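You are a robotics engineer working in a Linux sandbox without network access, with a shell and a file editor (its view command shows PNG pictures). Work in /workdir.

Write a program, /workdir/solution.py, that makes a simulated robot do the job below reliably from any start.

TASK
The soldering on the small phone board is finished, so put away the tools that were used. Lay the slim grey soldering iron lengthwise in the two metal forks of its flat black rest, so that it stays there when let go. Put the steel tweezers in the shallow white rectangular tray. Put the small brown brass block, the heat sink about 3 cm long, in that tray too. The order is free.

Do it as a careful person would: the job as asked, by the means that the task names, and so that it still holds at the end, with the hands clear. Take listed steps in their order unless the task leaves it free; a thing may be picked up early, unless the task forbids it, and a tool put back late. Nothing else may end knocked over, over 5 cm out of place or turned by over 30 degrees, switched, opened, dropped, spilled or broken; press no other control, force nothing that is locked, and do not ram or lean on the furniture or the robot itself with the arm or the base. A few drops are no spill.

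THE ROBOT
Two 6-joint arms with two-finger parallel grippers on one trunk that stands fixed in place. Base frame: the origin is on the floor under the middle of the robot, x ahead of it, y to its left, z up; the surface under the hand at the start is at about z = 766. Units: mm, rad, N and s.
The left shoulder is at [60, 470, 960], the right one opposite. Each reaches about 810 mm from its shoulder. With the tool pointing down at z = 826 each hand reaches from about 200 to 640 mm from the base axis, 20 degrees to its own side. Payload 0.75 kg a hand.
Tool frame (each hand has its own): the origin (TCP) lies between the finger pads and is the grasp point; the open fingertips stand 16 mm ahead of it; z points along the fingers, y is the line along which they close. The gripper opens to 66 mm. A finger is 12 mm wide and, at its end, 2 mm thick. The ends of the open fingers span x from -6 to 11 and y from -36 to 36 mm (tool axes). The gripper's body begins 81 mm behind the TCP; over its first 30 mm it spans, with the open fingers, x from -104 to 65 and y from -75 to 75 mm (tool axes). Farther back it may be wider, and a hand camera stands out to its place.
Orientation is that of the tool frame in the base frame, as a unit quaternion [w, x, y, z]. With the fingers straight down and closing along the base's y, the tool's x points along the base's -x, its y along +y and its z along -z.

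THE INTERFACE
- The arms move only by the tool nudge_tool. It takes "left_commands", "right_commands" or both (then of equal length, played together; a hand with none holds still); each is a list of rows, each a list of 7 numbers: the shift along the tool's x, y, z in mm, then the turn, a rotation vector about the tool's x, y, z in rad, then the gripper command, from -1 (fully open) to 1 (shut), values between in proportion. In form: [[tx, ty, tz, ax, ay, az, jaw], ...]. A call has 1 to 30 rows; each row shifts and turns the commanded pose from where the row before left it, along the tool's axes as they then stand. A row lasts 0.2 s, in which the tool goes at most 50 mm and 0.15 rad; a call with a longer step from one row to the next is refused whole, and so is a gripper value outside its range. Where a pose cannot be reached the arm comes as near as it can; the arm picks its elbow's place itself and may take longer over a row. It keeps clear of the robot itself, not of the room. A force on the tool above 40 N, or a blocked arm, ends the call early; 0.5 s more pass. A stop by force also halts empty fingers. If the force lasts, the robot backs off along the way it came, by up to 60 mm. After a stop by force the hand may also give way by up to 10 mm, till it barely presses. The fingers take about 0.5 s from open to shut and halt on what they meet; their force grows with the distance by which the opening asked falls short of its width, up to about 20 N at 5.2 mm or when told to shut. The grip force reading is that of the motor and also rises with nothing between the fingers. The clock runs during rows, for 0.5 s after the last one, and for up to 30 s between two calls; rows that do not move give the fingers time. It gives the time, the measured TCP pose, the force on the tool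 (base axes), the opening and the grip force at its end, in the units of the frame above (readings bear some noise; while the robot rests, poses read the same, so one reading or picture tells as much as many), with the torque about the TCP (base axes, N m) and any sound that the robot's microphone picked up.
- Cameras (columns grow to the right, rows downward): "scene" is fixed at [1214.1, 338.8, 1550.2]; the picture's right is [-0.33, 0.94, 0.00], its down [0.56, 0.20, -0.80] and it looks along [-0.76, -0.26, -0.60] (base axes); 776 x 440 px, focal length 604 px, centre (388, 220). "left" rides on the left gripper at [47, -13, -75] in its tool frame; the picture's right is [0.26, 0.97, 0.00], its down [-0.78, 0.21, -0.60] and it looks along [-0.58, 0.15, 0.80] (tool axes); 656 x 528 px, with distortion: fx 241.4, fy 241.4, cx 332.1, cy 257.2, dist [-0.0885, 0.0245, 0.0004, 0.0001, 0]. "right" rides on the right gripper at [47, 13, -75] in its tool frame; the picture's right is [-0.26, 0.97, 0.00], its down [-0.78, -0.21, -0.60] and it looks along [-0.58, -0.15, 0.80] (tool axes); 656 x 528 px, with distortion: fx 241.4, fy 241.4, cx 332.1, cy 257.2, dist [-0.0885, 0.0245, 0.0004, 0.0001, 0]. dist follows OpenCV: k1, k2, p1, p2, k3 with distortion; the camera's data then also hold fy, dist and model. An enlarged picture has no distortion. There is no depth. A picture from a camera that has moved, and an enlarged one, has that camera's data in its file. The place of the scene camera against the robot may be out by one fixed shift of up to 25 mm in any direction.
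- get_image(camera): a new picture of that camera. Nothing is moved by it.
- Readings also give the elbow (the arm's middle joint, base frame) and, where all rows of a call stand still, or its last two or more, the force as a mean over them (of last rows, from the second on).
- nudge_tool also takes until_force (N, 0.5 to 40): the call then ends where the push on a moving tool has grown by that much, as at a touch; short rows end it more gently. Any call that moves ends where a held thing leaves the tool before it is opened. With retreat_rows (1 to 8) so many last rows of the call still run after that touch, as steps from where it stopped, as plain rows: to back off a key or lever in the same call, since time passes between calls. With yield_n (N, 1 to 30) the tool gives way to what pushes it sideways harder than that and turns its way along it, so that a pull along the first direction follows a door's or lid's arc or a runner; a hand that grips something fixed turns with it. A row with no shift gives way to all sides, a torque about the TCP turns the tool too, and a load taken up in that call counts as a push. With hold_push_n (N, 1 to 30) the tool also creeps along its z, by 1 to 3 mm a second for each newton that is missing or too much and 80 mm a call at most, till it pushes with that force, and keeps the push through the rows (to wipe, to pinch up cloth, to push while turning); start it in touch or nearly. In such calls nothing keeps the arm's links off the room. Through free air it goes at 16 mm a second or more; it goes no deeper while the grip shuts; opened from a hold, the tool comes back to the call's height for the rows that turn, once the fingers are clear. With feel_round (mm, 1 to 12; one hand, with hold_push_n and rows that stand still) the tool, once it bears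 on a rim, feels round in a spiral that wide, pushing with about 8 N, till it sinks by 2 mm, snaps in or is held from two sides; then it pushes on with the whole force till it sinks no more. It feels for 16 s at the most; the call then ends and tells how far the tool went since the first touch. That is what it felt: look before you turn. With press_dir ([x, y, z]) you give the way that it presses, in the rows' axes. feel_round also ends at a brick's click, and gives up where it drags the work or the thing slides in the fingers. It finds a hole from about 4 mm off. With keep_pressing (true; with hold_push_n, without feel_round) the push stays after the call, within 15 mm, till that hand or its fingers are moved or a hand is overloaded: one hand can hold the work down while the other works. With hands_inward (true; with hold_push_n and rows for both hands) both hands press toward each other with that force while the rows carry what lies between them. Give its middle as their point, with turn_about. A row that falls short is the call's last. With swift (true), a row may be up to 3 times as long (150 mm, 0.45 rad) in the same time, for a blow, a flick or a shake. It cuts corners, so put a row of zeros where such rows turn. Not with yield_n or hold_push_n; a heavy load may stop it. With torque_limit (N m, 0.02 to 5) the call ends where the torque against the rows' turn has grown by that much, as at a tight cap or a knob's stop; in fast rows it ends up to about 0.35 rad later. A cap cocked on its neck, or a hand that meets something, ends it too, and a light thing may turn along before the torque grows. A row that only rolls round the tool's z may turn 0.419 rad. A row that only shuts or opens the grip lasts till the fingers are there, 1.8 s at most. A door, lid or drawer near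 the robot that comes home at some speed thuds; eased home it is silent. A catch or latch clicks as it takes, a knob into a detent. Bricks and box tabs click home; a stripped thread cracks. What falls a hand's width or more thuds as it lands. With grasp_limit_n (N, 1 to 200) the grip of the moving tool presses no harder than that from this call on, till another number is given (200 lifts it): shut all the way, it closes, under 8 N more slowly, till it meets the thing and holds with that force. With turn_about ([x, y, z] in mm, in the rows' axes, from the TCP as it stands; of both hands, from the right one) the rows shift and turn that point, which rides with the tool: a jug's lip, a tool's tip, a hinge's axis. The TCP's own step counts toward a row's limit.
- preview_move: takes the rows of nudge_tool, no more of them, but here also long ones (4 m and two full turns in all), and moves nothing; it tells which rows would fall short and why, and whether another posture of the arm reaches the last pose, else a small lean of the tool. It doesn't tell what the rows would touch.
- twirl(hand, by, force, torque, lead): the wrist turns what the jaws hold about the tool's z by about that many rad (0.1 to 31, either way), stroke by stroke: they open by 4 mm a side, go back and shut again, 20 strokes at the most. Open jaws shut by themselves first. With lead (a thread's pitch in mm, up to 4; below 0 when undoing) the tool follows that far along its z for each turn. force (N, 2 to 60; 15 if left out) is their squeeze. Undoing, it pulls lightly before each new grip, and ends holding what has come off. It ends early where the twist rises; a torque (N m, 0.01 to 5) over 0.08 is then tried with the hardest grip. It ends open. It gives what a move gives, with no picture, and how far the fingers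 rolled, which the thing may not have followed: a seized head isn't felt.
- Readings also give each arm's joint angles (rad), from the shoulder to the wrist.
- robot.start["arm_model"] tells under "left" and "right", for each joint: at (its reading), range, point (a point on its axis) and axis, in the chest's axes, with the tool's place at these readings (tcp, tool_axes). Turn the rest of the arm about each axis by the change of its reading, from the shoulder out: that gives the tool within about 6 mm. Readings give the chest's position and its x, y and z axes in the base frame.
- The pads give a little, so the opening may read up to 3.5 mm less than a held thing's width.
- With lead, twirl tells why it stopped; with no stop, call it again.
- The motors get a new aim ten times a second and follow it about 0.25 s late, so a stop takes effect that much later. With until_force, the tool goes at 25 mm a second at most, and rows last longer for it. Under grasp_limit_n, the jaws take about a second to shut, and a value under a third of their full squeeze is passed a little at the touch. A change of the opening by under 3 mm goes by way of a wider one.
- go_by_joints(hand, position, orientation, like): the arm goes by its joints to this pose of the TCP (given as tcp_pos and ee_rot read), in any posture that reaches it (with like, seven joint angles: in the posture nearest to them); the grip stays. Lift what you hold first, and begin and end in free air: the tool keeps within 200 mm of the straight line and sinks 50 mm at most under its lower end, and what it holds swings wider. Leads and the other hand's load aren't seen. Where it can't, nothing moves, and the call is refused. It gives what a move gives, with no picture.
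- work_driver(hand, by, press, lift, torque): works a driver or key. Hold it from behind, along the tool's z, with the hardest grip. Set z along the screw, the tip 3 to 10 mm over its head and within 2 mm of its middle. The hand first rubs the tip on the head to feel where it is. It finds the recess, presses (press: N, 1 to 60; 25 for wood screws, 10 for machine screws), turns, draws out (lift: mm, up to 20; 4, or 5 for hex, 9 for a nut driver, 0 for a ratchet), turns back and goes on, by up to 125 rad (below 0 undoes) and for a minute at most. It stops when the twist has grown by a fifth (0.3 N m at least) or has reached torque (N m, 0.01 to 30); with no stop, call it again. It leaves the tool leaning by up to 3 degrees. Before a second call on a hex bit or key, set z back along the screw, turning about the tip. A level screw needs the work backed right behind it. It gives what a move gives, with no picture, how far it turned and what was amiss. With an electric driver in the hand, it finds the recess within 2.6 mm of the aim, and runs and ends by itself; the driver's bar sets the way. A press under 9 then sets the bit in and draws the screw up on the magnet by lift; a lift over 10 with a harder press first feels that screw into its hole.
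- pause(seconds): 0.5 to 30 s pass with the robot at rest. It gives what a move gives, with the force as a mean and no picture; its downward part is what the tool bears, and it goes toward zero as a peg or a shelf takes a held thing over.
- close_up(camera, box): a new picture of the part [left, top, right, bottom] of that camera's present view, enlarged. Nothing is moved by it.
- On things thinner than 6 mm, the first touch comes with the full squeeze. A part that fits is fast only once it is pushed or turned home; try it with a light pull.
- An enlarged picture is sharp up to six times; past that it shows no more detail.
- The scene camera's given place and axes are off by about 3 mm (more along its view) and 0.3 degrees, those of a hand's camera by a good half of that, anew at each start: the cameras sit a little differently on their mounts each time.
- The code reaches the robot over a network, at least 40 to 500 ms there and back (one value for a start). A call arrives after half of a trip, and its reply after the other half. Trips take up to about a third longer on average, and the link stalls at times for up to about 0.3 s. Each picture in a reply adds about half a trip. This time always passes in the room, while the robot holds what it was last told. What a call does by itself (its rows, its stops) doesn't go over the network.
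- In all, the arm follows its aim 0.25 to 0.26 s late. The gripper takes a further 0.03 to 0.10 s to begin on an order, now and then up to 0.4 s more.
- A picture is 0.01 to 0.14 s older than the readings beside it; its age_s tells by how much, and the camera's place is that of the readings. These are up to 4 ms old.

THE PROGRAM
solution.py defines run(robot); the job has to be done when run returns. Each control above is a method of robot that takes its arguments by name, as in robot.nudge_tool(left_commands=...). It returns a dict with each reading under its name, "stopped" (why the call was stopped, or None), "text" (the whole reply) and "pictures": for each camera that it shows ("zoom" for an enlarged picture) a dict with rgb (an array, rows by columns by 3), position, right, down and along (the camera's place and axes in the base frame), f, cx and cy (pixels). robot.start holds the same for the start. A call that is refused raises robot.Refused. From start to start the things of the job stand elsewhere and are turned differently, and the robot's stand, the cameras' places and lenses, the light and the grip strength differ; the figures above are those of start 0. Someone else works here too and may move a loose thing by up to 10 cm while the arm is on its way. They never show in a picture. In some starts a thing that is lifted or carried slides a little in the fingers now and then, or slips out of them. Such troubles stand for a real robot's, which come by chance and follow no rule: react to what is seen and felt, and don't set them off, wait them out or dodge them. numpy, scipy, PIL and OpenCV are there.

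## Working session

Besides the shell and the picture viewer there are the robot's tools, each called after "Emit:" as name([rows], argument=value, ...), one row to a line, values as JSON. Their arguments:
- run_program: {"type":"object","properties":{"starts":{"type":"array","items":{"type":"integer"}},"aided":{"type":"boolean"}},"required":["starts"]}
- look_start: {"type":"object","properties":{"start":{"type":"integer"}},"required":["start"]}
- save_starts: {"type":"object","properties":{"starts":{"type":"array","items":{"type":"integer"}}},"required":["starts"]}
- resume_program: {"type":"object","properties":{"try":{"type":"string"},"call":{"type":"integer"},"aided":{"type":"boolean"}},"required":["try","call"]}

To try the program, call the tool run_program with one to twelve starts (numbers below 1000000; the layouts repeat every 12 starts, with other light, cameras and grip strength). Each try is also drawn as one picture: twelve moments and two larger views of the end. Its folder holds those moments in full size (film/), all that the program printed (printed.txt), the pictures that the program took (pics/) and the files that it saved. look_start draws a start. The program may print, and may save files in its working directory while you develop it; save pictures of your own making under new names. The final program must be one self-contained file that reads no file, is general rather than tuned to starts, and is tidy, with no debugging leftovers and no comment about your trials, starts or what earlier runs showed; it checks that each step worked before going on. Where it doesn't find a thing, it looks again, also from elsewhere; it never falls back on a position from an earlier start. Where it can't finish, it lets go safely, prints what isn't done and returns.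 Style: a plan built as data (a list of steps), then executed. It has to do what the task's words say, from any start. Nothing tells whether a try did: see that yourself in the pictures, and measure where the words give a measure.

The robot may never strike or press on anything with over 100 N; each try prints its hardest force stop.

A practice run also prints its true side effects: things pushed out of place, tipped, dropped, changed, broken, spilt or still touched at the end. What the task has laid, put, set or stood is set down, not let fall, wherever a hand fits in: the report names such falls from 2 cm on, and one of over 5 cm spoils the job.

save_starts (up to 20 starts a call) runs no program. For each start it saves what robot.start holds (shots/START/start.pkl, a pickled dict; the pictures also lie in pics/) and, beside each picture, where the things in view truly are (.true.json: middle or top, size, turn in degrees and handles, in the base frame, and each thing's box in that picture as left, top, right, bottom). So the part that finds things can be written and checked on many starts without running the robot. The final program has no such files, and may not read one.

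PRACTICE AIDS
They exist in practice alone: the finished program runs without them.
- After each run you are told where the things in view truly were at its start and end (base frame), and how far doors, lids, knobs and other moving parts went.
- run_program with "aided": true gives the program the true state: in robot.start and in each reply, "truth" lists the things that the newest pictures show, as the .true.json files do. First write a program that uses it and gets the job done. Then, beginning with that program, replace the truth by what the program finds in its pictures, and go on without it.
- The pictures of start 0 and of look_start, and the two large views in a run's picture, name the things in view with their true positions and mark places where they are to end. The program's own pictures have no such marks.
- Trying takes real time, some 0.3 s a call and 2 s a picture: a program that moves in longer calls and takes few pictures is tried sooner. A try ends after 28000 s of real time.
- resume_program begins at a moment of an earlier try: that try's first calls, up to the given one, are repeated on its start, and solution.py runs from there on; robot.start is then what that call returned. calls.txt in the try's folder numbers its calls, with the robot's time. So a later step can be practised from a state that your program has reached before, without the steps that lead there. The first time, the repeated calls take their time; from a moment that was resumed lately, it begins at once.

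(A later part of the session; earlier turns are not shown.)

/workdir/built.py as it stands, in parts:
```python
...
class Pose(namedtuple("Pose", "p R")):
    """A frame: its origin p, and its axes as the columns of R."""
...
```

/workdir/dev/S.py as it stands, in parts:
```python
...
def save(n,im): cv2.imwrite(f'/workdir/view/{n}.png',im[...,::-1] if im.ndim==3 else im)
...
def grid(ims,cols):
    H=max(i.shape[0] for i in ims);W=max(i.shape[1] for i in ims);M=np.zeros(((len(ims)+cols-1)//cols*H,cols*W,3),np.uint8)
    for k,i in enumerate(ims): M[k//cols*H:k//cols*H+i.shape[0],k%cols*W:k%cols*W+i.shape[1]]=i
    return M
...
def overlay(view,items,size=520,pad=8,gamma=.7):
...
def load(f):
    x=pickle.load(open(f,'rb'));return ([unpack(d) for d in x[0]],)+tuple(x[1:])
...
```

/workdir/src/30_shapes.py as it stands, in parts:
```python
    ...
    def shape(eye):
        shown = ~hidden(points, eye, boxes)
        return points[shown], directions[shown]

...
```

```bash
cd /workdir && f(){ grep -v "locate\|rough\|survey\|stroke right" runs/012_start$1/log.txt | sed -n "/$2/,/$3/p" | cut -c1-230; }; f 42 "STEP choose_grasp heat" "STEP review"; grep -A3 STOP runs/012_start42/log.txt | head -8
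```

```text
107 223s STEP choose_grasp heat sink
107 223s grasp left ((0 0 0) [1. 0. 0.] 24.5 2. 0.) 29.907 [645.36 116.2  789.48] yaw -43 z [ 0.42 -0.39 -0.82] span 590 q [-0.47  1.36  0.46 -0.21  0.75  0.38]
107 223s STEP approach heat sink
108 228s   stroke left 5 [ 0 -1 -1  1  1 -1] [-2.9 -2.2  1.7 -1.2  4.1  0.6] miss [-1.82 -1.    0.63]
109 234s   stroke left 24 [-1  1 -1  1 -1 -1] [ -2.4 -29.7  42.2  -6.5 -21.   10.8] miss [-2.42 -1.3   5.99]
110 235s STOP stopped in row 5 (left hand): the force on the tool passed its limit at 40 N (the readings are from after the stop); the commanded pose is now the measured one chest axes: [[1.0, 0.0, 0.0], [0.0, 1.0, 0.0], [0.0, 0.0
stops so far: 1, the hardest at 40 N
stopped in row 5 (left hand): the force on the tool passed its limit at 40 N (the readings are from after the stop); the commanded pose is now the measured one
111 237s STOP stopped in row 4 (left hand): the force on the tool passed its limit at 40 N (the readings are from after the stop); the commanded pose is now the measured one chest axes: [[1.0, 0.0, 0.0], [0.0, 1.0, 0.0], [0.0, 0.0
stops so far: 2, the hardest at 40 N
stopped in row 4 (left hand): the force on the tool passed its limit at 40 N (the readings are from after the stop); the commanded pose is now the measured one
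112 238s   stroke left 3 [-1 -1  1 -1  1  1] [ -1.2   4.8 -25.2  -0.5  17.2  -3.6] miss [ 0.78 -1.8   5.09]
114 242s   stroke left 6 [-1  1  1 -1 -1  1] [  3.1  13.6 -15.6  -6.   25.3   0.4] miss [-1.92  1.73 -5.8 ]
115 244s   stroke left 3 [ 1  1 -1 -1  1  0] [  1.5   3.7   6.7  -8.5 -11.9   7.6] miss [ 0.18  0.03 -3.8 ]
116 246s   stroke left 3 [ 1  1  1 -1 -1  1] [  0.2  -1.4   4.  -10.7  -0.3  10.4] miss [-1.12 -0.97 -0.3 ]
118 246s confirm heat sink 0.69 [-0.08  0.56  0.73  0.11 -0.    0.92] [648.37 113.88 774.23]
119 249s   stroke left 7 [-1  1  1 -1 -1 -1] [-2.7 -4.1  1.1  6.5  2.  -5.7] miss [-0.53 -0.93  2.06]
120 251s   stroke left 3 [-1 -1  1  1  0 -1] [ -0.6  -6.3   3.7  -5.1 -10.9   0.5] miss [ 1.37 -1.63  4.16]
121 252s   stroke left 3 [-1 -1  1 -1 -1  0] [ 0.5  1.2 -6.4  7.2  4.8 -3.3] miss [0.97 0.87 1.06]
122 254s   stroke left 3 [ 1  1 -1  1  1 -1] [ 1.3 -2.4 -7.9 -5.  -3.   1. ] miss [ 2.57 -1.03  5.26]
124 254s confirm heat sink 0.72 [-0.19 -0.25 -0.72  0.08 -0.03  0.25] [648.17 113.63 773.51]
125 257s   stroke left 5 [ 0  1  1 -1 -1  0] [-0.5  2.9  7.1 -2.2 -7.8  0.9] miss [-0.96  0.05 -4.01]
126 259s   stroke left 4 [ 0  1  1 -1 -1  0] [-1.1  1.5  5.5  5.1 -4.5 -4.9] miss [-0.76  0.45 -2.91]
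127 261s   stroke left 3 [-1  1  1  1 -1 -1] [ 0.3 -3.5 -0.1  0.7  1.5 -3.7] miss [0.44 0.05 2.29]
128 262s   stroke left 3 [ 0 -1  0  0  0 -1] [ 0.6  3.5 -3.9 -4.9 -1.3  4.8] miss [ 0.44 -0.45 -0.61]
130 262s confirm heat sink 0.72 [ 0.59  0.22  1.17  0.05  0.02 -0.17] [648.76 113.85 774.68]
131 266s   stroke left 4 [ 1  1 -1 -1  0  1] [-1.   5.2 -8.2 -7.2  2.3  7.1] miss [-0.17 -1.84 -0.46]
132 267s   stroke left 4 [-1  1 -1 -1  1  1] [  1.1   6.  -10.9   6.1   1.7  -6.7] miss [ 1.83  0.76 -0.16]
133 269s   stroke left 4 [ 1  1 -1  1  0 -1] [-1.5 -6.4 11.7 -1.7 -3.8  2.1] miss [-1.47 -0.54  0.24]
133 269s STEP take heat sink
133 269s at grasp [ 1.44  0.56 -0.26 -0.   -0.    0.  ]
134 272s     TRUTH iron rest (497. -49. 803. 153.)
134 272s     TRUTH brass heat sink (674. 130. 775. -144.)
134 272s closed 23.7
135 275s     TRUTH brass heat sink (672. 130. 787. -144.)
135 275s   stroke left 8 [ 0 -1 -1  1  1 -1] [ 0.1 -0.9 -2.6 -0.9 -5.7 -3.2] miss [ 1.56 -0.72  2.3 ]
137 275s     TRUTH brass heat sink (673. 130. 788. -144.)
137 275s inspect heat sink (0.44 0.57 0.25 0.45 0.56 0.58 0.58) [ -0.52   0.29  -0.52   1.01   8.38 -15.27] [647.09 115.35 787.26] opening 23.7
137 275s STEP carry heat sink
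137 275s berth 26.697 [24.4  21.26  8.15] 24.785 [502.53 176.5  789.98] yaw 28 z [ 0.55  0.41 -0.73] span 511 q [-0.8   1.06  1.14  0.93  1.04 -1.77]
138 281s     TRUTH brass heat sink (672. 131. 804. -144.)
138 281s   stroke left 4 [ 0 -1 -1  1  1 -1] [-1.  -9.2 10.7  0.6 -8.1 -1. ] miss [ 0.05 -0.48  2.95]
139 282s     TRUTH brass heat sink (672. 130. 808. -144.)
139 282s STOP stopped in row 4 (left hand): the force on the tool passed its limit at 40 N (the readings are from after the stop); the commanded pose is now the measured one chest axes: [[1.0, 0.0, 0.0], [0.0, 1.0, 0.0], [0.0, 0.0
stops so far: 3, the hardest at 40 N
stopped in row 4 (left hand): the force on the tool passed its limit at 40 N (the readings are from after the stop); the commanded pose is now the measured one
140 284s     TRUTH brass heat sink (673. 129. 814. -144.)
140 284s STOP stopped in row 4 (left hand): the force on the tool passed its limit at 40 N (the readings are from after the stop); the commanded pose is now the measured one chest axes: [[1.0, 0.0, 0.0], [0.0, 1.0, 0.0], [0.0, 0.0
stops so far: 4, the hardest at 40 N
stopped in row 4 (left hand): the force on the tool passed its limit at 40 N (the readings are from after the stop); the commanded pose is now the measured one
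141 291s     TRUTH brass heat sink (558. 182. 809. -86.)
142 294s     TRUTH brass heat sink (530. 195. 805. -74.)
142 294s   stroke left 41 [-1  1 -1 -1  1 -1] [ -0.7   1.9 -15.   -6.9  13.4   5.9] miss [ 0.98 -1.13  2.94]
142 294s STEP set_down heat sink
144 294s inspect heat sink (0.36 0.43 0.38 0.39 0.43 0.43 0.45) [-0.35  0.45 -0.49 -0.25 -5.18  2.12] [505.18 181.74 805.17] opening 23.7
144 294s confirm tray 0.68 [ 1.3  -0.06  1.05  0.14 -0.61 -0.09] [486.08 204.86 767.83]
145 298s     TRUTH brass heat sink (532. 194. 791. -72.)
145 298s   stroke left 11 [ 1  1 -1 -1 -1  1] [ 1.6  3.4 -7.7 -5.4  9.9  4.1] miss [0.31 1.02 0.05]
146 300s     TRUTH brass heat sink (534. 194. 791. -72.)
146 300s   stroke left 3 [ 1  1 -1 -1  1  1] [-1.7 -2.2  3.5 -0.5  2.8  4.3] miss [-1.29  0.22  0.25]
147 302s     TRUTH brass heat sink (533. 195. 799. -72.)
147 302s   stroke left 3 [-1 -1  1  0  1  1] [ -0.7  20.2 -10.4  -1.2   0.2   2.3] miss [-0.19 -0.48 -8.05]
148 304s     TRUTH brass heat sink (532. 194. 791. -72.)
148 304s   stroke left 5 [-1  1 -1  0  0  0] [ 2.3  4.3 -8.5 -7.9  6.9  7.8] miss [ 0.51  0.62 -0.55]
150 304s     TRUTH brass heat sink (532. 194. 792. -72.)
150 304s inspect heat sink (0.43 0.44 0.34 0.37 0.42 0.43 0.44) [ 0.26  0.01 -0.05 -0.01 -0.43  0.66] [506.85 180.37 791.47] opening 23.7
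150 304s confirm tray 0.67 [-0.3   0.11 -0.35  0.18  0.03 -0.04] [485.77 204.97 767.48]
151 307s     TRUTH brass heat sink (534. 193. 780. -72.)
151 307s   stroke left 7 [ 1  1 -1 -1 -1 -1] [-0.7  1.  -2.7 -2.5 11.7  2.9] miss [-0.93  1.23  0.36]
152 309s     TRUTH brass heat sink (534. 193. 780. -71.)
152 309s   stroke left 4 [-1  1 -1 -1  1  0] [-1.  -4.1  6.6  1.6  3.   2.4] miss [-1.33  1.13  0.66]
153 311s     TRUTH brass heat sink (533. 195. 781. -71.)
153 311s   stroke left 3 [-1 -1  1  0  1  0] [-0.5 -1.2  3.6 -1.9 -3.   3.4] miss [-0.83 -0.17 -0.64]
155 311s inspect heat sink (0.46 0.46 0.33 0.37 0.47 0.46 0.47) [-0.5  -0.    0.84 -0.   -0.34  0.51] [508.86 181.74 780.82] opening 23.7
155 311s confirm tray 0.66 [-0.09  0.24 -0.02  0.04 -0.02 -0.02] [485.69 205.21 767.46]
156 314s     TRUTH brass heat sink (532. 195. 778. -71.)
156 314s   stroke left 5 [ 0  1  1 -1 -1 -1] [-0.5  2.4 -2.7 -3.6 -2.   3.3] miss [-0.14 -1.05 -1.02]
157 316s   stroke left 3 [-1  1 -1 -1 -1  1] [-0.3  4.4 -5.2 -5.   3.5  8.5] miss [-0.34 -0.35 -1.32]
158 318s     TRUTH steel tweezers (519. 219. 776. 149.)
158 318s     TRUTH parts tray (512. 219. 771. -92.)
158 318s     TRUTH brass heat sink (533. 194. 778. -71.)
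158 318s     TRUTH parts tray (512. 219. 775. -90.)
158 318s   stroke left 4 [ 0  1 -1 -1  1  1] [ 0.   1.3 -0.9 -7.1  4.7  3.4] miss [-1.24  0.55 -1.02]
158 318s at berth [ 1.38 -0.54  1.02 -0.   -0.01 -0.  ]
158 318s STEP let_go heat sink
159 325s     TRUTH steel tweezers (521. 218. 775. 150.)
159 325s     TRUTH parts tray (515. 215. 770. -92.)
159 325s     TRUTH brass heat sink (534. 193. 776. -72.)
159 325s     TRUTH parts tray (515. 215. 774. -90.)
159 325s opened 33. 32.5
160 328s   stroke left 12 [ 0 -1 -1 -1  1  1] [ 1.9  6.2 -4.3  0.2  0.8  1.9] miss [ 0.84  0.69 -2.09]
160 328s STEP check heat sink
162 328s confirm tray 0.63 [ 3.04 -2.38  0.1   0.35  0.1  -0.04] [488.73 202.83 767.56]
162 328s confirm heat sink 0.62 [ 0.34 -1.46 -1.81  0.04  0.11  6.88] [508.85 179.29 775.71]
162 328s check True [23.92 19.95  7.45]@31.5,[0.62 0.37]
162 328s STEP review soldering iron
110 235s STOP stopped in row 5 (left hand): the force on the tool passed its limit at 40 N (the readings are from after the stop); the commanded pose is now the measured one chest axes: [[1.0, 0.0, 0.0], [0.0, 1.0, 0.0], [0.0, 0.0, 1.0]]
stops so far: 1, the hardest at 40 N
stopped in row 5 (left hand): the force on the tool passed its limit at 40 N (the readings are from after the stop); the commanded pose is now the measured one
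111 237s STOP stopped in row 4 (left hand): the force on the tool passed its limit at 40 N (the readings are from after the stop); the commanded pose is now the measured one chest axes: [[1.0, 0.0, 0.0], [0.0, 1.0, 0.0], [0.0, 0.0, 1.0]]
stops so far: 2, the hardest at 40 N
stopped in row 4 (left hand): the force on the tool passed its limit at 40 N (the readings are from after the stop); the commanded pose is now the measured one
112 238s   stroke left 3 [-1 -1  1 -1  1  1] [ -1.2   4.8 -25.2  -0.5  17.2  -3.6] miss [ 0.78 -1.8   5.09]
--
```

```bash
cd /workdir && ls runs/012_start43/*twee* && cat > dev/t33.py <<'E'
from S import *
ims=[]
for f in sys.argv[1:]:
    views,text,pose=load(f); pose=Pose(*pose)
    sh=shut_tweezers_shape if 'inspect' in text else tweezers_shape
    for v in views[:2]:
        im=overlay(v,[(lambda e:[a[::3] for a in sh(e)],pose,1)],700,30)
        if im.shape[0]>im.shape[1]: im=np.rot90(im)
        ims.append(im[:420])
save('a',grid(ims,2))
E
python3 dev/t33.py runs/012_start43/inspect_tweeze_094.pkl runs/012_start43/inspect_tweeze_098.pkl runs/012_start43/confirm_tweeze_112.pkl
```

```text
runs/012_start43/confirm_tweeze_075.pkl
runs/012_start43/confirm_tweeze_081.pkl
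runs/012_start43/confirm_tweeze_087.pkl
runs/012_start43/confirm_tweeze_112.pkl
runs/012_start43/confirm_tweeze_165.pkl
runs/012_start43/inspect_tweeze_094.pkl
runs/012_start43/inspect_tweeze_098.pkl
runs/012_start43/inspect_tweeze_102.pkl
runs/012_start43/inspect_tweeze_105.pkl
```

View /workdir/view/a.png

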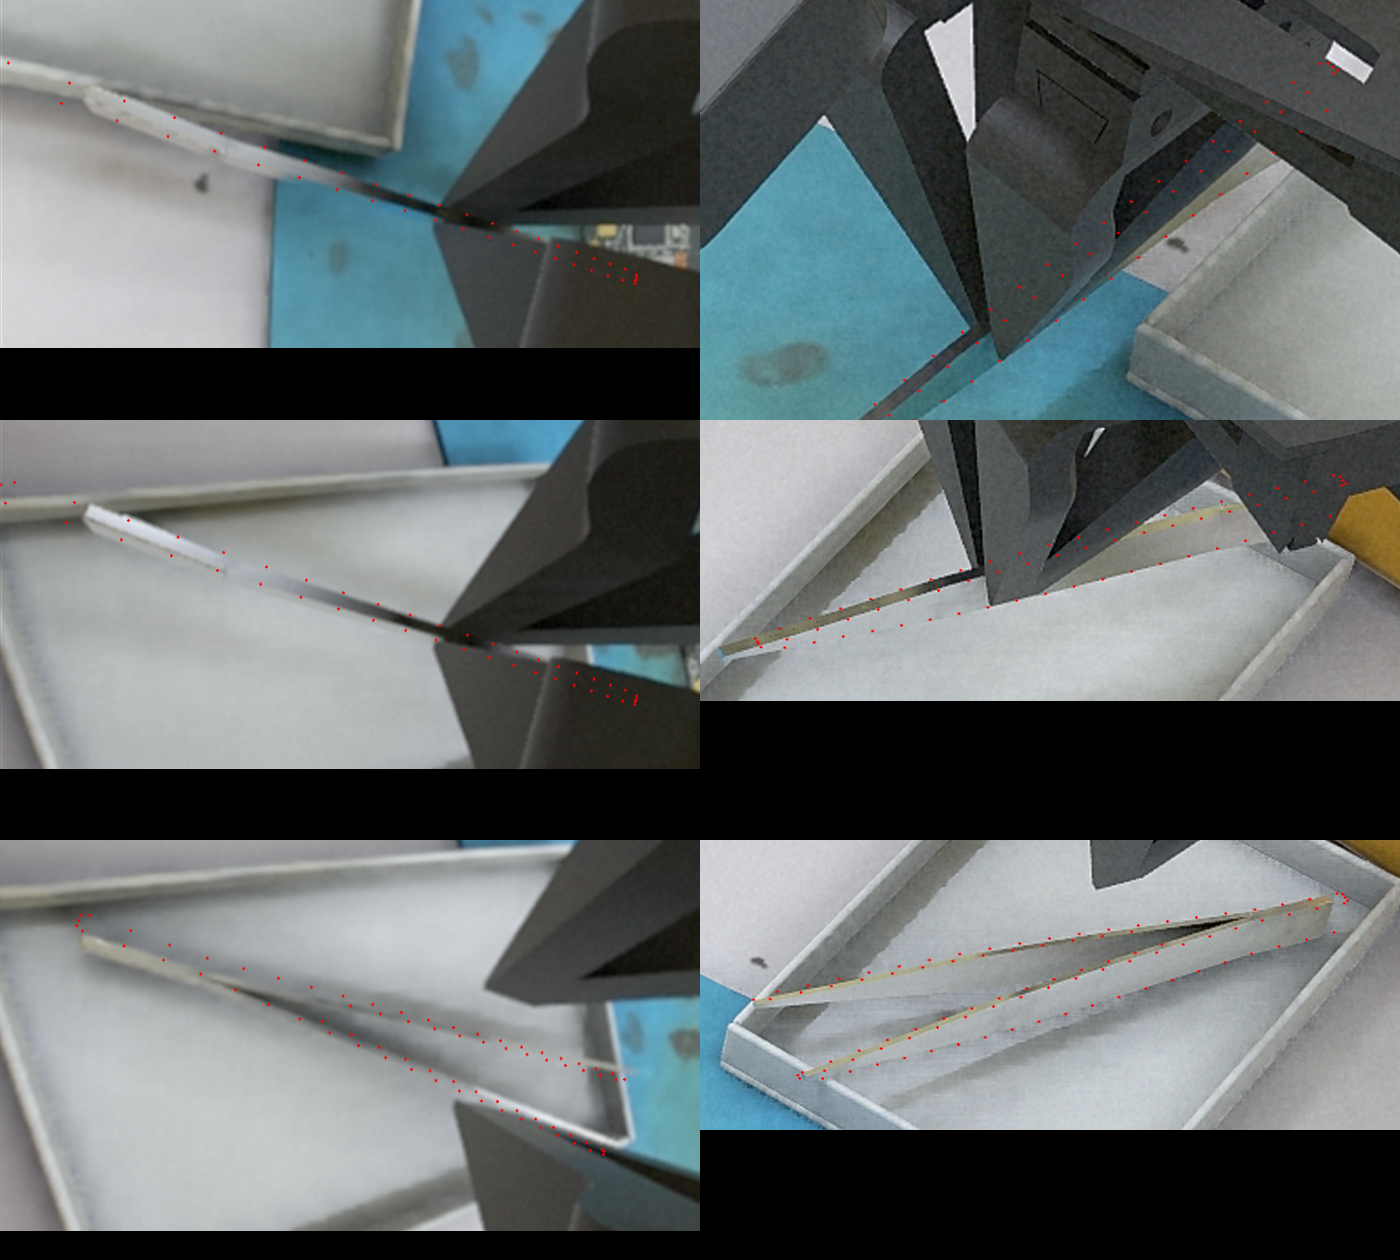

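```bash
cd /workdir && ls . src dev runs | head -150 && wc -l src/*.py && cat src/10_head.py src/20_view.py
```

```text
.:
built.py
dev
pics
runs
shots
solution.py
src
start0
view

dev:
003_start0_V.pkl
003_start5_V.pkl
004_start2_O.pkl
004_start2_V.pkl
004_start6_O.pkl
004_start6_V.pkl
004_start7_O.pkl
004_start7_V.pkl
004_start9_O.pkl
004_start9_V.pkl
S.py
base.py
build.py
devtail.py
e40.py
e41.py
e42.py
e43.py
e44.py
ed.py
fr.npy
lay.py
loc.py
m.py
mont.py
src_v1
src_v2
sv
t1.py
t10.py
t11.py
t12.py
t13.py
t14.py
t15.py
t16.py
t17.py
t18.py
t19.py
t2.py
t20.py
t21.py
t22.py
t23.py
t24.py
t25.py
t26.py
t27.py
t28.py
t29.py
t3.py
t30.py
t31.py
t32.py
t33.py
t4.py
t5.py
t6.py
t7.py
t8.py
t9.py

runs:
002_start5
002_start9
003_start0
003_start5
004_start2
004_start6
004_start7
004_start9
005_start0
006_start1
006_start2
006_start4
006_start7
007_start11
007_start3
007_start5
007_start6
008_start20
008_start21
008_start22
008_start23
008_start24
008_start25
008_start26
008_start27
008_start28
008_start29
008_start3
008_start5
009_start3
009_start31
009_start32
009_start33
009_start34
009_start36
012_start38
012_start42
012_start43
012_start49
012_start52
012_start59
012_start68
012_start73

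src:
10_head.py
20_view.py
30_shapes.py
40_find.py
50_arm.py
55_plan.py
60_work.py
  103 src/10_head.py
  233 src/20_view.py
  203 src/30_shapes.py
  169 src/40_find.py
  206 src/50_arm.py
  106 src/55_plan.py
  433 src/60_work.py
 1453 total
"""Put away the soldering tools: the iron into its rest, the tweezers and the heat sink into the tray.

The arms' readings are too rough for this, so all is measured in a bench frame: close-ups of the
scene camera give a map of the bench, each hand picture is located against that map, and wire
models of the things are fitted to the pictures' edges. Units are mm and rad.
"""
from collections import Counter, namedtuple
from contextlib import suppress
from functools import cached_property
from itertools import chain, product

import cv2
import numpy as np
from scipy import sparse
from scipy.spatial import KDTree

MAT = 769.5                          # height of the work mat in the bench frame
AREA = (230, 790, -330, 400)         # the part of the bench that the arms can serve: x0, x1, y0, y1
EX, EY, UP = np.eye(3)
DEG = np.pi / 180


class Setback(Exception):
    """A step did not work; the job that it belongs to may be begun again."""


class Moved(Setback):
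    """A thing is not where it was last seen."""


# ---------------------------------------------------------------- geometry

def norm(v):
    return np.linalg.norm(v, axis=-1)


def unit(v):
    v = np.asarray(v, float)
    return v / np.maximum(norm(v), 1e-9)[..., None]


def turn(vector):
    """The rotation matrix of a rotation vector."""
    return cv2.Rodrigues(np.array(vector, float))[0]


def turn_vector(matrix):
    return cv2.Rodrigues(np.array(matrix, float))[0].ravel()


def wrap(angle):
    return (angle + np.pi) % (2 * np.pi) - np.pi


def bearing(v):
    return np.arctan2(v[1], v[0])


def lattice(*values):
    return np.array(list(product(*values)), float)


class Pose(namedtuple("Pose", "p R")):
    """A frame: its origin p, and its axes as the columns of R."""

    def __call__(self, points):
        return np.asarray(points, float) @ self.R.T + self.p

    def __matmul__(self, other):
        return Pose(self(other.p), self.R @ other.R)

    def __sub__(self, other):
        """The shift and the turn that take the other frame to this one."""
        return np.r_[self.p - other.p, turn_vector(self.R @ other.R.T)]

    def inverse(self):
        return Pose(-self.R.T @ self.p, self.R.T)

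    def moved(self, step):
        return Pose(self.p + step[:3], turn(step[3:6]) @ self.R)

    def swung(self, point, vector):
        rotation = turn(vector)
        return Pose(point + rotation @ (self.p - point), rotation @ self.R)

    def raised(self, height):
        return Pose(self.p + height * UP, self.R)

    def levelled(self):
        """The frame with its steepest axis set upright."""
        axis = self.R[:, abs(self.R[2]).argmax()]
        return self.swung(self.p, unit(np.cross(axis, UP) * axis[2]) * np.arccos(min(abs(axis[2]), 1)))


def level(x, y, z, yaw=0.0):
    return Pose(np.array([x, y, z], float), turn(yaw * UP))


def bench_grid(step, z):
    x, y = np.meshgrid(np.arange(AREA[0], AREA[1], step), np.arange(AREA[2], AREA[3], step), indexing="ij")
    return np.stack([x, y, np.full(x.shape, z)], -1)


# ---------------------------------------------------------------- pictures

class View:
    """A picture with its camera's model and pose."""

    def __init__(self, picture):
        self.develop(picture)
        u, _, v = np.linalg.svd(np.array([picture["right"], picture["down"], picture["along"]], float).T)
        self.pose = Pose(np.array(picture["position"], float), u @ v)
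        pixels = cv2.blur(self.rgb, (3, 3))[::3, ::3].reshape(-1, 3) + 1.0
        low, high = pixels.min(1), pixels.max(1)
        greys = np.vstack([pixels[(low > 30) & (low > 0.72 * high) & (high < 235)], np.ones(3)])
        self.white = np.percentile(low, 98) * np.median(greys / greys.mean(1, keepdims=True), 0)

    def develop(self, picture):
        self.rgb = np.ascontiguousarray(picture["rgb"], np.uint8)
        self.focal = np.array([picture["f"], picture.get("fy", picture["f"])], float)
        self.centre = np.array([picture["cx"], picture["cy"]], float) - 0.5
        self.dist = np.array(picture.get("dist", np.zeros(5)), float)
        self.clear = np.zeros(self.rgb.shape[:2], np.uint8)
        self.clear[3:-3, 3:-3] = 1

    def project(self, points):
        d = (points - self.pose.p) @ self.pose.R
        depth = np.maximum(d[..., 2], 1e-3)
        x, y = np.clip(d[..., 0] / depth, -9, 9), np.clip(d[..., 1] / depth, -9, 9)
        if self.dist.any():
            k1, k2, p1, p2, k3 = self.dist
            r = np.minimum(x * x + y * y, 9)
            x, y = x * k + 2 * p1 * x * y + p2 * (r + 2 * x * x), y * k + p1 * (r + 2 * y * y) + 2 * p2 * x * y
        return np.stack([x, y], -1) * self.focal + self.centre

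    def sample(self, image, points):
        """The image's values at a rows-by-columns array of points, and which of them can be seen."""
        at = self.project(points).astype(np.float32)
        return (cv2.remap(image, at, None, cv2.INTER_LINEAR, borderMode=cv2.BORDER_REPLICATE),
                cv2.remap(self.clear, at, None, cv2.INTER_NEAREST) > 0)

    def sees(self, points):
        return self.sample(self.clear, points[None])[1][0]

    def hide(self, points):
        """Leave out the part of the picture that these points enclose."""
        cv2.fillConvexPoly(self.clear, cv2.convexHull(self.project(points).round().astype(np.int32)), 0)

    def pixel(self, points):
        """About how large a pixel is at these points."""
        return norm(points - self.pose.p) / self.focal[0]

    @cached_property
    def slopes(self):
        tones = cv2.GaussianBlur(np.log(self.rgb.astype(np.float32) + 25), (0, 0), 0.6)
        return [cv2.Sobel(tones, -1, *order, scale=1 / 8) for order in ((1, 0), (0, 1))]

    def probe(self, points, directions, reach):
        """Look across each edge: how strong the edges within reach are, how far off, and which way that is."""
        across = np.cross(directions, unit(points - self.pose.p))
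        usable = norm(across) > 0.3
        across = unit(across)
        reach = np.maximum(reach, 0.8 * self.pixel(points))
        offsets = np.linspace(-3, 3, 25)
        line = points[:, None] + across[:, None] * (reach[:, None] * offsets)[..., None]
        (dx, seen), (dy, _) = (self.sample(slope, line) for slope in self.slopes)
        tx, ty = unit(self.project(points + 0.5 * directions) - self.project(points)).T[:, :, None, None]
        strength = np.maximum(norm(dx * ty - dy * tx) - 1.5 * norm(dx * tx + dy * ty), 0)
        crest = strength / (cv2.dilate(strength, np.ones((1, 9))) + 1e-6)
        answer = strength ** 2 / (strength ** 2 + 0.03 ** 2) * crest ** 6 * np.exp(-offsets ** 2 / 2) * seen
        offset = (answer ** 2 @ offsets) / ((answer ** 2).sum(1) + 1e-9) * reach
        return answer.max(1), offset, across, usable & seen[:, len(offsets) // 2]


class CloseUp(View):
    """An enlarged part of a view, whose pose and white it shares."""

    pose = property(lambda self: self.whole.pose)

    def __init__(self, picture, whole):
        self.develop(picture)
        self.whole, self.white = whole, whole.white


def overhead(views, step, z):
    """The views of one camera as a white-balanced picture of the plane at height z, and its valid part."""
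    grid = bench_grid(step, z)
    picture, valid = np.zeros(grid.shape, np.float32), np.zeros(grid.shape[:2], bool)
    for view in views:
        blur = 0.4 * step * view.focal[0] / norm(view.pose.p - grid.mean((0, 1)))
        part, seen = view.sample(cv2.GaussianBlur(view.rgb, (0, 0), blur), grid)
        picture[seen] = part[seen] / view.white
        valid |= seen
    return picture, valid


def grey(picture):
    return np.log(picture.astype(np.float32) @ np.float32([0.2, 0.45, 0.35]) + 0.1)


Sighting = namedtuple("Sighting", "view marks rays spreads")


class Bench:
    """A map of landmarks: patches of the scene camera's view, whose heights the hand cameras settle."""

    STEP, HALF = 0.5, 14

    def __init__(self, tiles):
        picture, valid = overhead(tiles, self.STEP, MAT)
        self.blurred = [cv2.GaussianBlur(grey(picture), (0, 0), blur) for blur in (0.7, 1.4, 2.4)]
        inner = cv2.erode(valid.astype(np.uint8), np.ones((41, 41)), borderValue=0)
        corner = cv2.cornerMinEigenVal(self.blurred[1], 17) * inner
        self.cells = np.argwhere((corner == cv2.dilate(corner, np.ones((15, 15)))) & (corner > 8e-6))
        self.marks = bench_grid(self.STEP, MAT)[tuple(self.cells.T)]
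        red, green, blue = cv2.split(cv2.GaussianBlur(picture, (0, 0), 2))
        teal = cv2.blur(np.float32((green > 1.1 * red) & (blue > 0.95 * red)), (29, 29))[tuple(self.cells.T)]
        self.relief = np.where(teal > 0.9, 0.2, 60.0)       # the variance of a landmark's height above the mat
        self.unsure = self.relief + 0.5
        self.scene = tiles[0].whole
        self.middle = self.marks.mean(0)

    def match(self, view, reach):
        """Find the landmarks within reach of where the view's pose puts them."""
        span = int(reach / self.STEP)
        side = np.arange(-self.HALF - span, self.HALF + span + 1) * self.STEP
        window = np.stack(np.broadcast_arrays(side[:, None], side, 0), -1)
        image = cv2.GaussianBlur(grey(view.rgb / view.white), (0, 0), 0.6)
        steep = unit(view.pose.p - self.marks)[:, 2]
        found = []
        for k in np.flatnonzero(view.sees(self.marks) & (steep > 0.42)):
            pixel = view.pixel(self.marks[k])
            i, j = self.cells[k] - self.HALF
            patch = self.blurred[np.searchsorted([0.6, 1.2], pixel)][i:, j:][:2 * self.HALF + 1, :2 * self.HALF + 1]
            fit = cv2.matchTemplate(view.sample(image, self.marks[k] + window)[0], patch, cv2.TM_CCOEFF_NORMED)
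            a, b = np.unravel_index(fit.argmax(), fit.shape)
            if fit[a, b] < 0.78 or min(a, b) == 0 or max(a, b) == 2 * span:
                continue
            c = fit[a - 1:a + 2, b - 1:b + 2].astype(float)
            skew = (c[2, 0] + c[0, 2] - c[0, 0] - c[2, 2]) / 4
            bend = np.array([[2 * c[1, 1] - c[0, 1] - c[2, 1], skew], [skew, 2 * c[1, 1] - c[1, 0] - c[1, 2]]])
            if np.linalg.det(bend) <= 1e-7:
                continue
            slack = np.linalg.inv(bend)
            peak = np.clip(slack @ [c[2, 1] - c[0, 1], c[1, 2] - c[1, 0]] / 2, -1, 1)
            spot = self.marks[k] + np.r_[peak + (a - span, b - span), 0] * self.STEP
            spread = 0.01 * (1.03 - c[1, 1]) * slack + (0.25 * pixel / steep[k]) ** 2 * np.eye(2)
            found.append((k, unit(view.pose.inverse()(spot)), spread))
        return Sighting(view, *map(np.array, zip(*found))) if len(found) >= 12 else None

    def locate(self, view, doubt):
        """Correct the view's pose, which may be out by doubt. Gives the pose's covariance, or None."""
        guess = view.pose
        for reach in (doubt, 7, 4) if doubt > 7 else (7, 4):
            seen = self.match(view, reach)
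            if seen and reach > 7:
                core = cv2.solvePnPRansac(
                    self.marks[seen.marks], seen.rays[:, :2] / seen.rays[:, 2:], np.eye(3), None,
                    iterationsCount=5000, reprojectionError=0.014, confidence=0.9999, flags=cv2.SOLVEPNP_AP3P)[3]
                if core is not None and len(core) >= 10:
                    self.adjust([Sighting(view, *(part[core[:, 0]] for part in seen[1:]))], (50, 20, 10, 6))
            if seen:
                covariance, agreeing = self.adjust([seen], (8, 6, 4, 3, 3, 2, 2, 2, 2))
            change = view.pose - guess
            if not seen or norm(change[:3]) > 10 + 1.5 * doubt or norm(change[3:]) > 0.05 + 0.005 * doubt:
                view.pose = guess
                return None
        if agreeing < max(14, 0.6 * len(seen.marks), 0.08 * view.sees(self.marks).sum()):
            view.pose = guess
            return None
        return covariance

    def settle(self, views):
        """Refine the map and the poses of these located views together."""
        for reach in (12, 5):
            sightings = [seen for seen in (self.match(view, reach) for view in views) if seen]
            self.adjust(sightings, (8, 6, 4, 3, 2, 2, 2, 2), remap=True)

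    def adjust(self, sightings, tolerances, remap=False):
        """Robust bundle adjustment of the views' poses, the landmarks' heights and the scene camera's tilt."""
        count = len(self.marks)
        size = count + 2 + 6 * len(sightings)
        for tolerance in tolerances:
            sight = self.marks - self.scene.pose.p
            slide = sight / sight[:, 2:]
            swing = np.stack([np.cross(axis, self.marks - self.middle) for axis in (EX, EY)], -1)
            swing = (swing - slide[:, :, None] * swing[:, 2:])[:, :2]
            blocks, errors = [], []
            for i, (view, k, rays, spread) in enumerate(sightings):
                ray = rays @ view.pose.R.T
                ray /= ray[:, 2:]
                arm = ray * (self.marks[k, 2:] - view.pose.p[2])
                motion = np.stack([np.broadcast_to(a, arm.shape) for a in np.eye(3)]
                                  + [np.cross(a, arm) for a in np.eye(3)], -1)
                slope = np.concatenate([(ray - slide[k])[:, :2, None], -swing[k],
                                        (motion - ray[:, :, None] * motion[:, 2:])[:, :2]], -1)
                if not remap:
                    spread = spread + self.unsure[k, None, None] * slope[:, :, :1] * slope[:, None, :, 0]
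                weights = np.linalg.inv(np.linalg.cholesky(spread))
                error = (weights @ (self.marks[k] - view.pose.p - arm)[:, :2, None])[..., 0]
                trust = 1 / np.sqrt(1 + (norm(error) / tolerance) ** 2)
                columns = np.c_[k, np.tile(count + np.r_[0:2, 2 + 6 * i:8 + 6 * i], (len(k), 1))].repeat(2, 0)
                values = (weights @ slope * trust[:, None, None]).ravel()
                blocks.append(sparse.csr_matrix((values, columns.ravel(), np.arange(2 * len(k) + 1) * 9),
                                                (2 * len(k), size)))
                errors.append((error * trust[:, None]).ravel())
            system = sparse.vstack(blocks).tocsc()[:, 0 if remap else -6:]
            normal, pull = (system.T @ system).toarray(), system.T @ np.concatenate(errors)
            if remap:
                height = self.marks[:, 2] - MAT
                flatness = 3 / (self.relief + height ** 2)
                normal[np.diag_indices(count + 2)] += np.r_[flatness, 1e5, 1e5]
                pull[:count] -= flatness * height
            step = np.linalg.solve(normal + 1e-6 * np.eye(len(pull)), pull)
            for seen, change in zip(sightings, step[-6 * len(sightings):].reshape(-1, 6)):
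                seen.view.pose = seen.view.pose.moved(change)
            if remap:
                self.unsure = 4 / np.diag(normal)[:count]
                tilt = np.r_[step[count:count + 2], 0]
                self.scene.pose = self.scene.pose.swung(self.middle, tilt)
                sight = sight @ turn(tilt).T
                drop = self.marks[:, 2] + step[:count] - self.scene.pose.p[2]
                self.marks = self.scene.pose.p + sight * (drop / sight[:, 2])[:, None]
        return 9 * np.linalg.inv(normal[-6:, -6:]), int((norm(error) < 3).sum())

    def rescale(self, factor):
        """Scale the map about its middle. Gives the function that does the same to a pose."""
        def scaled(pose):
            return Pose(self.middle + (pose.p - self.middle) * factor, pose.R)

        self.marks = self.middle + (self.marks - self.middle) * factor
        self.scene.pose = scaled(self.scene.pose)
        return scaled
```

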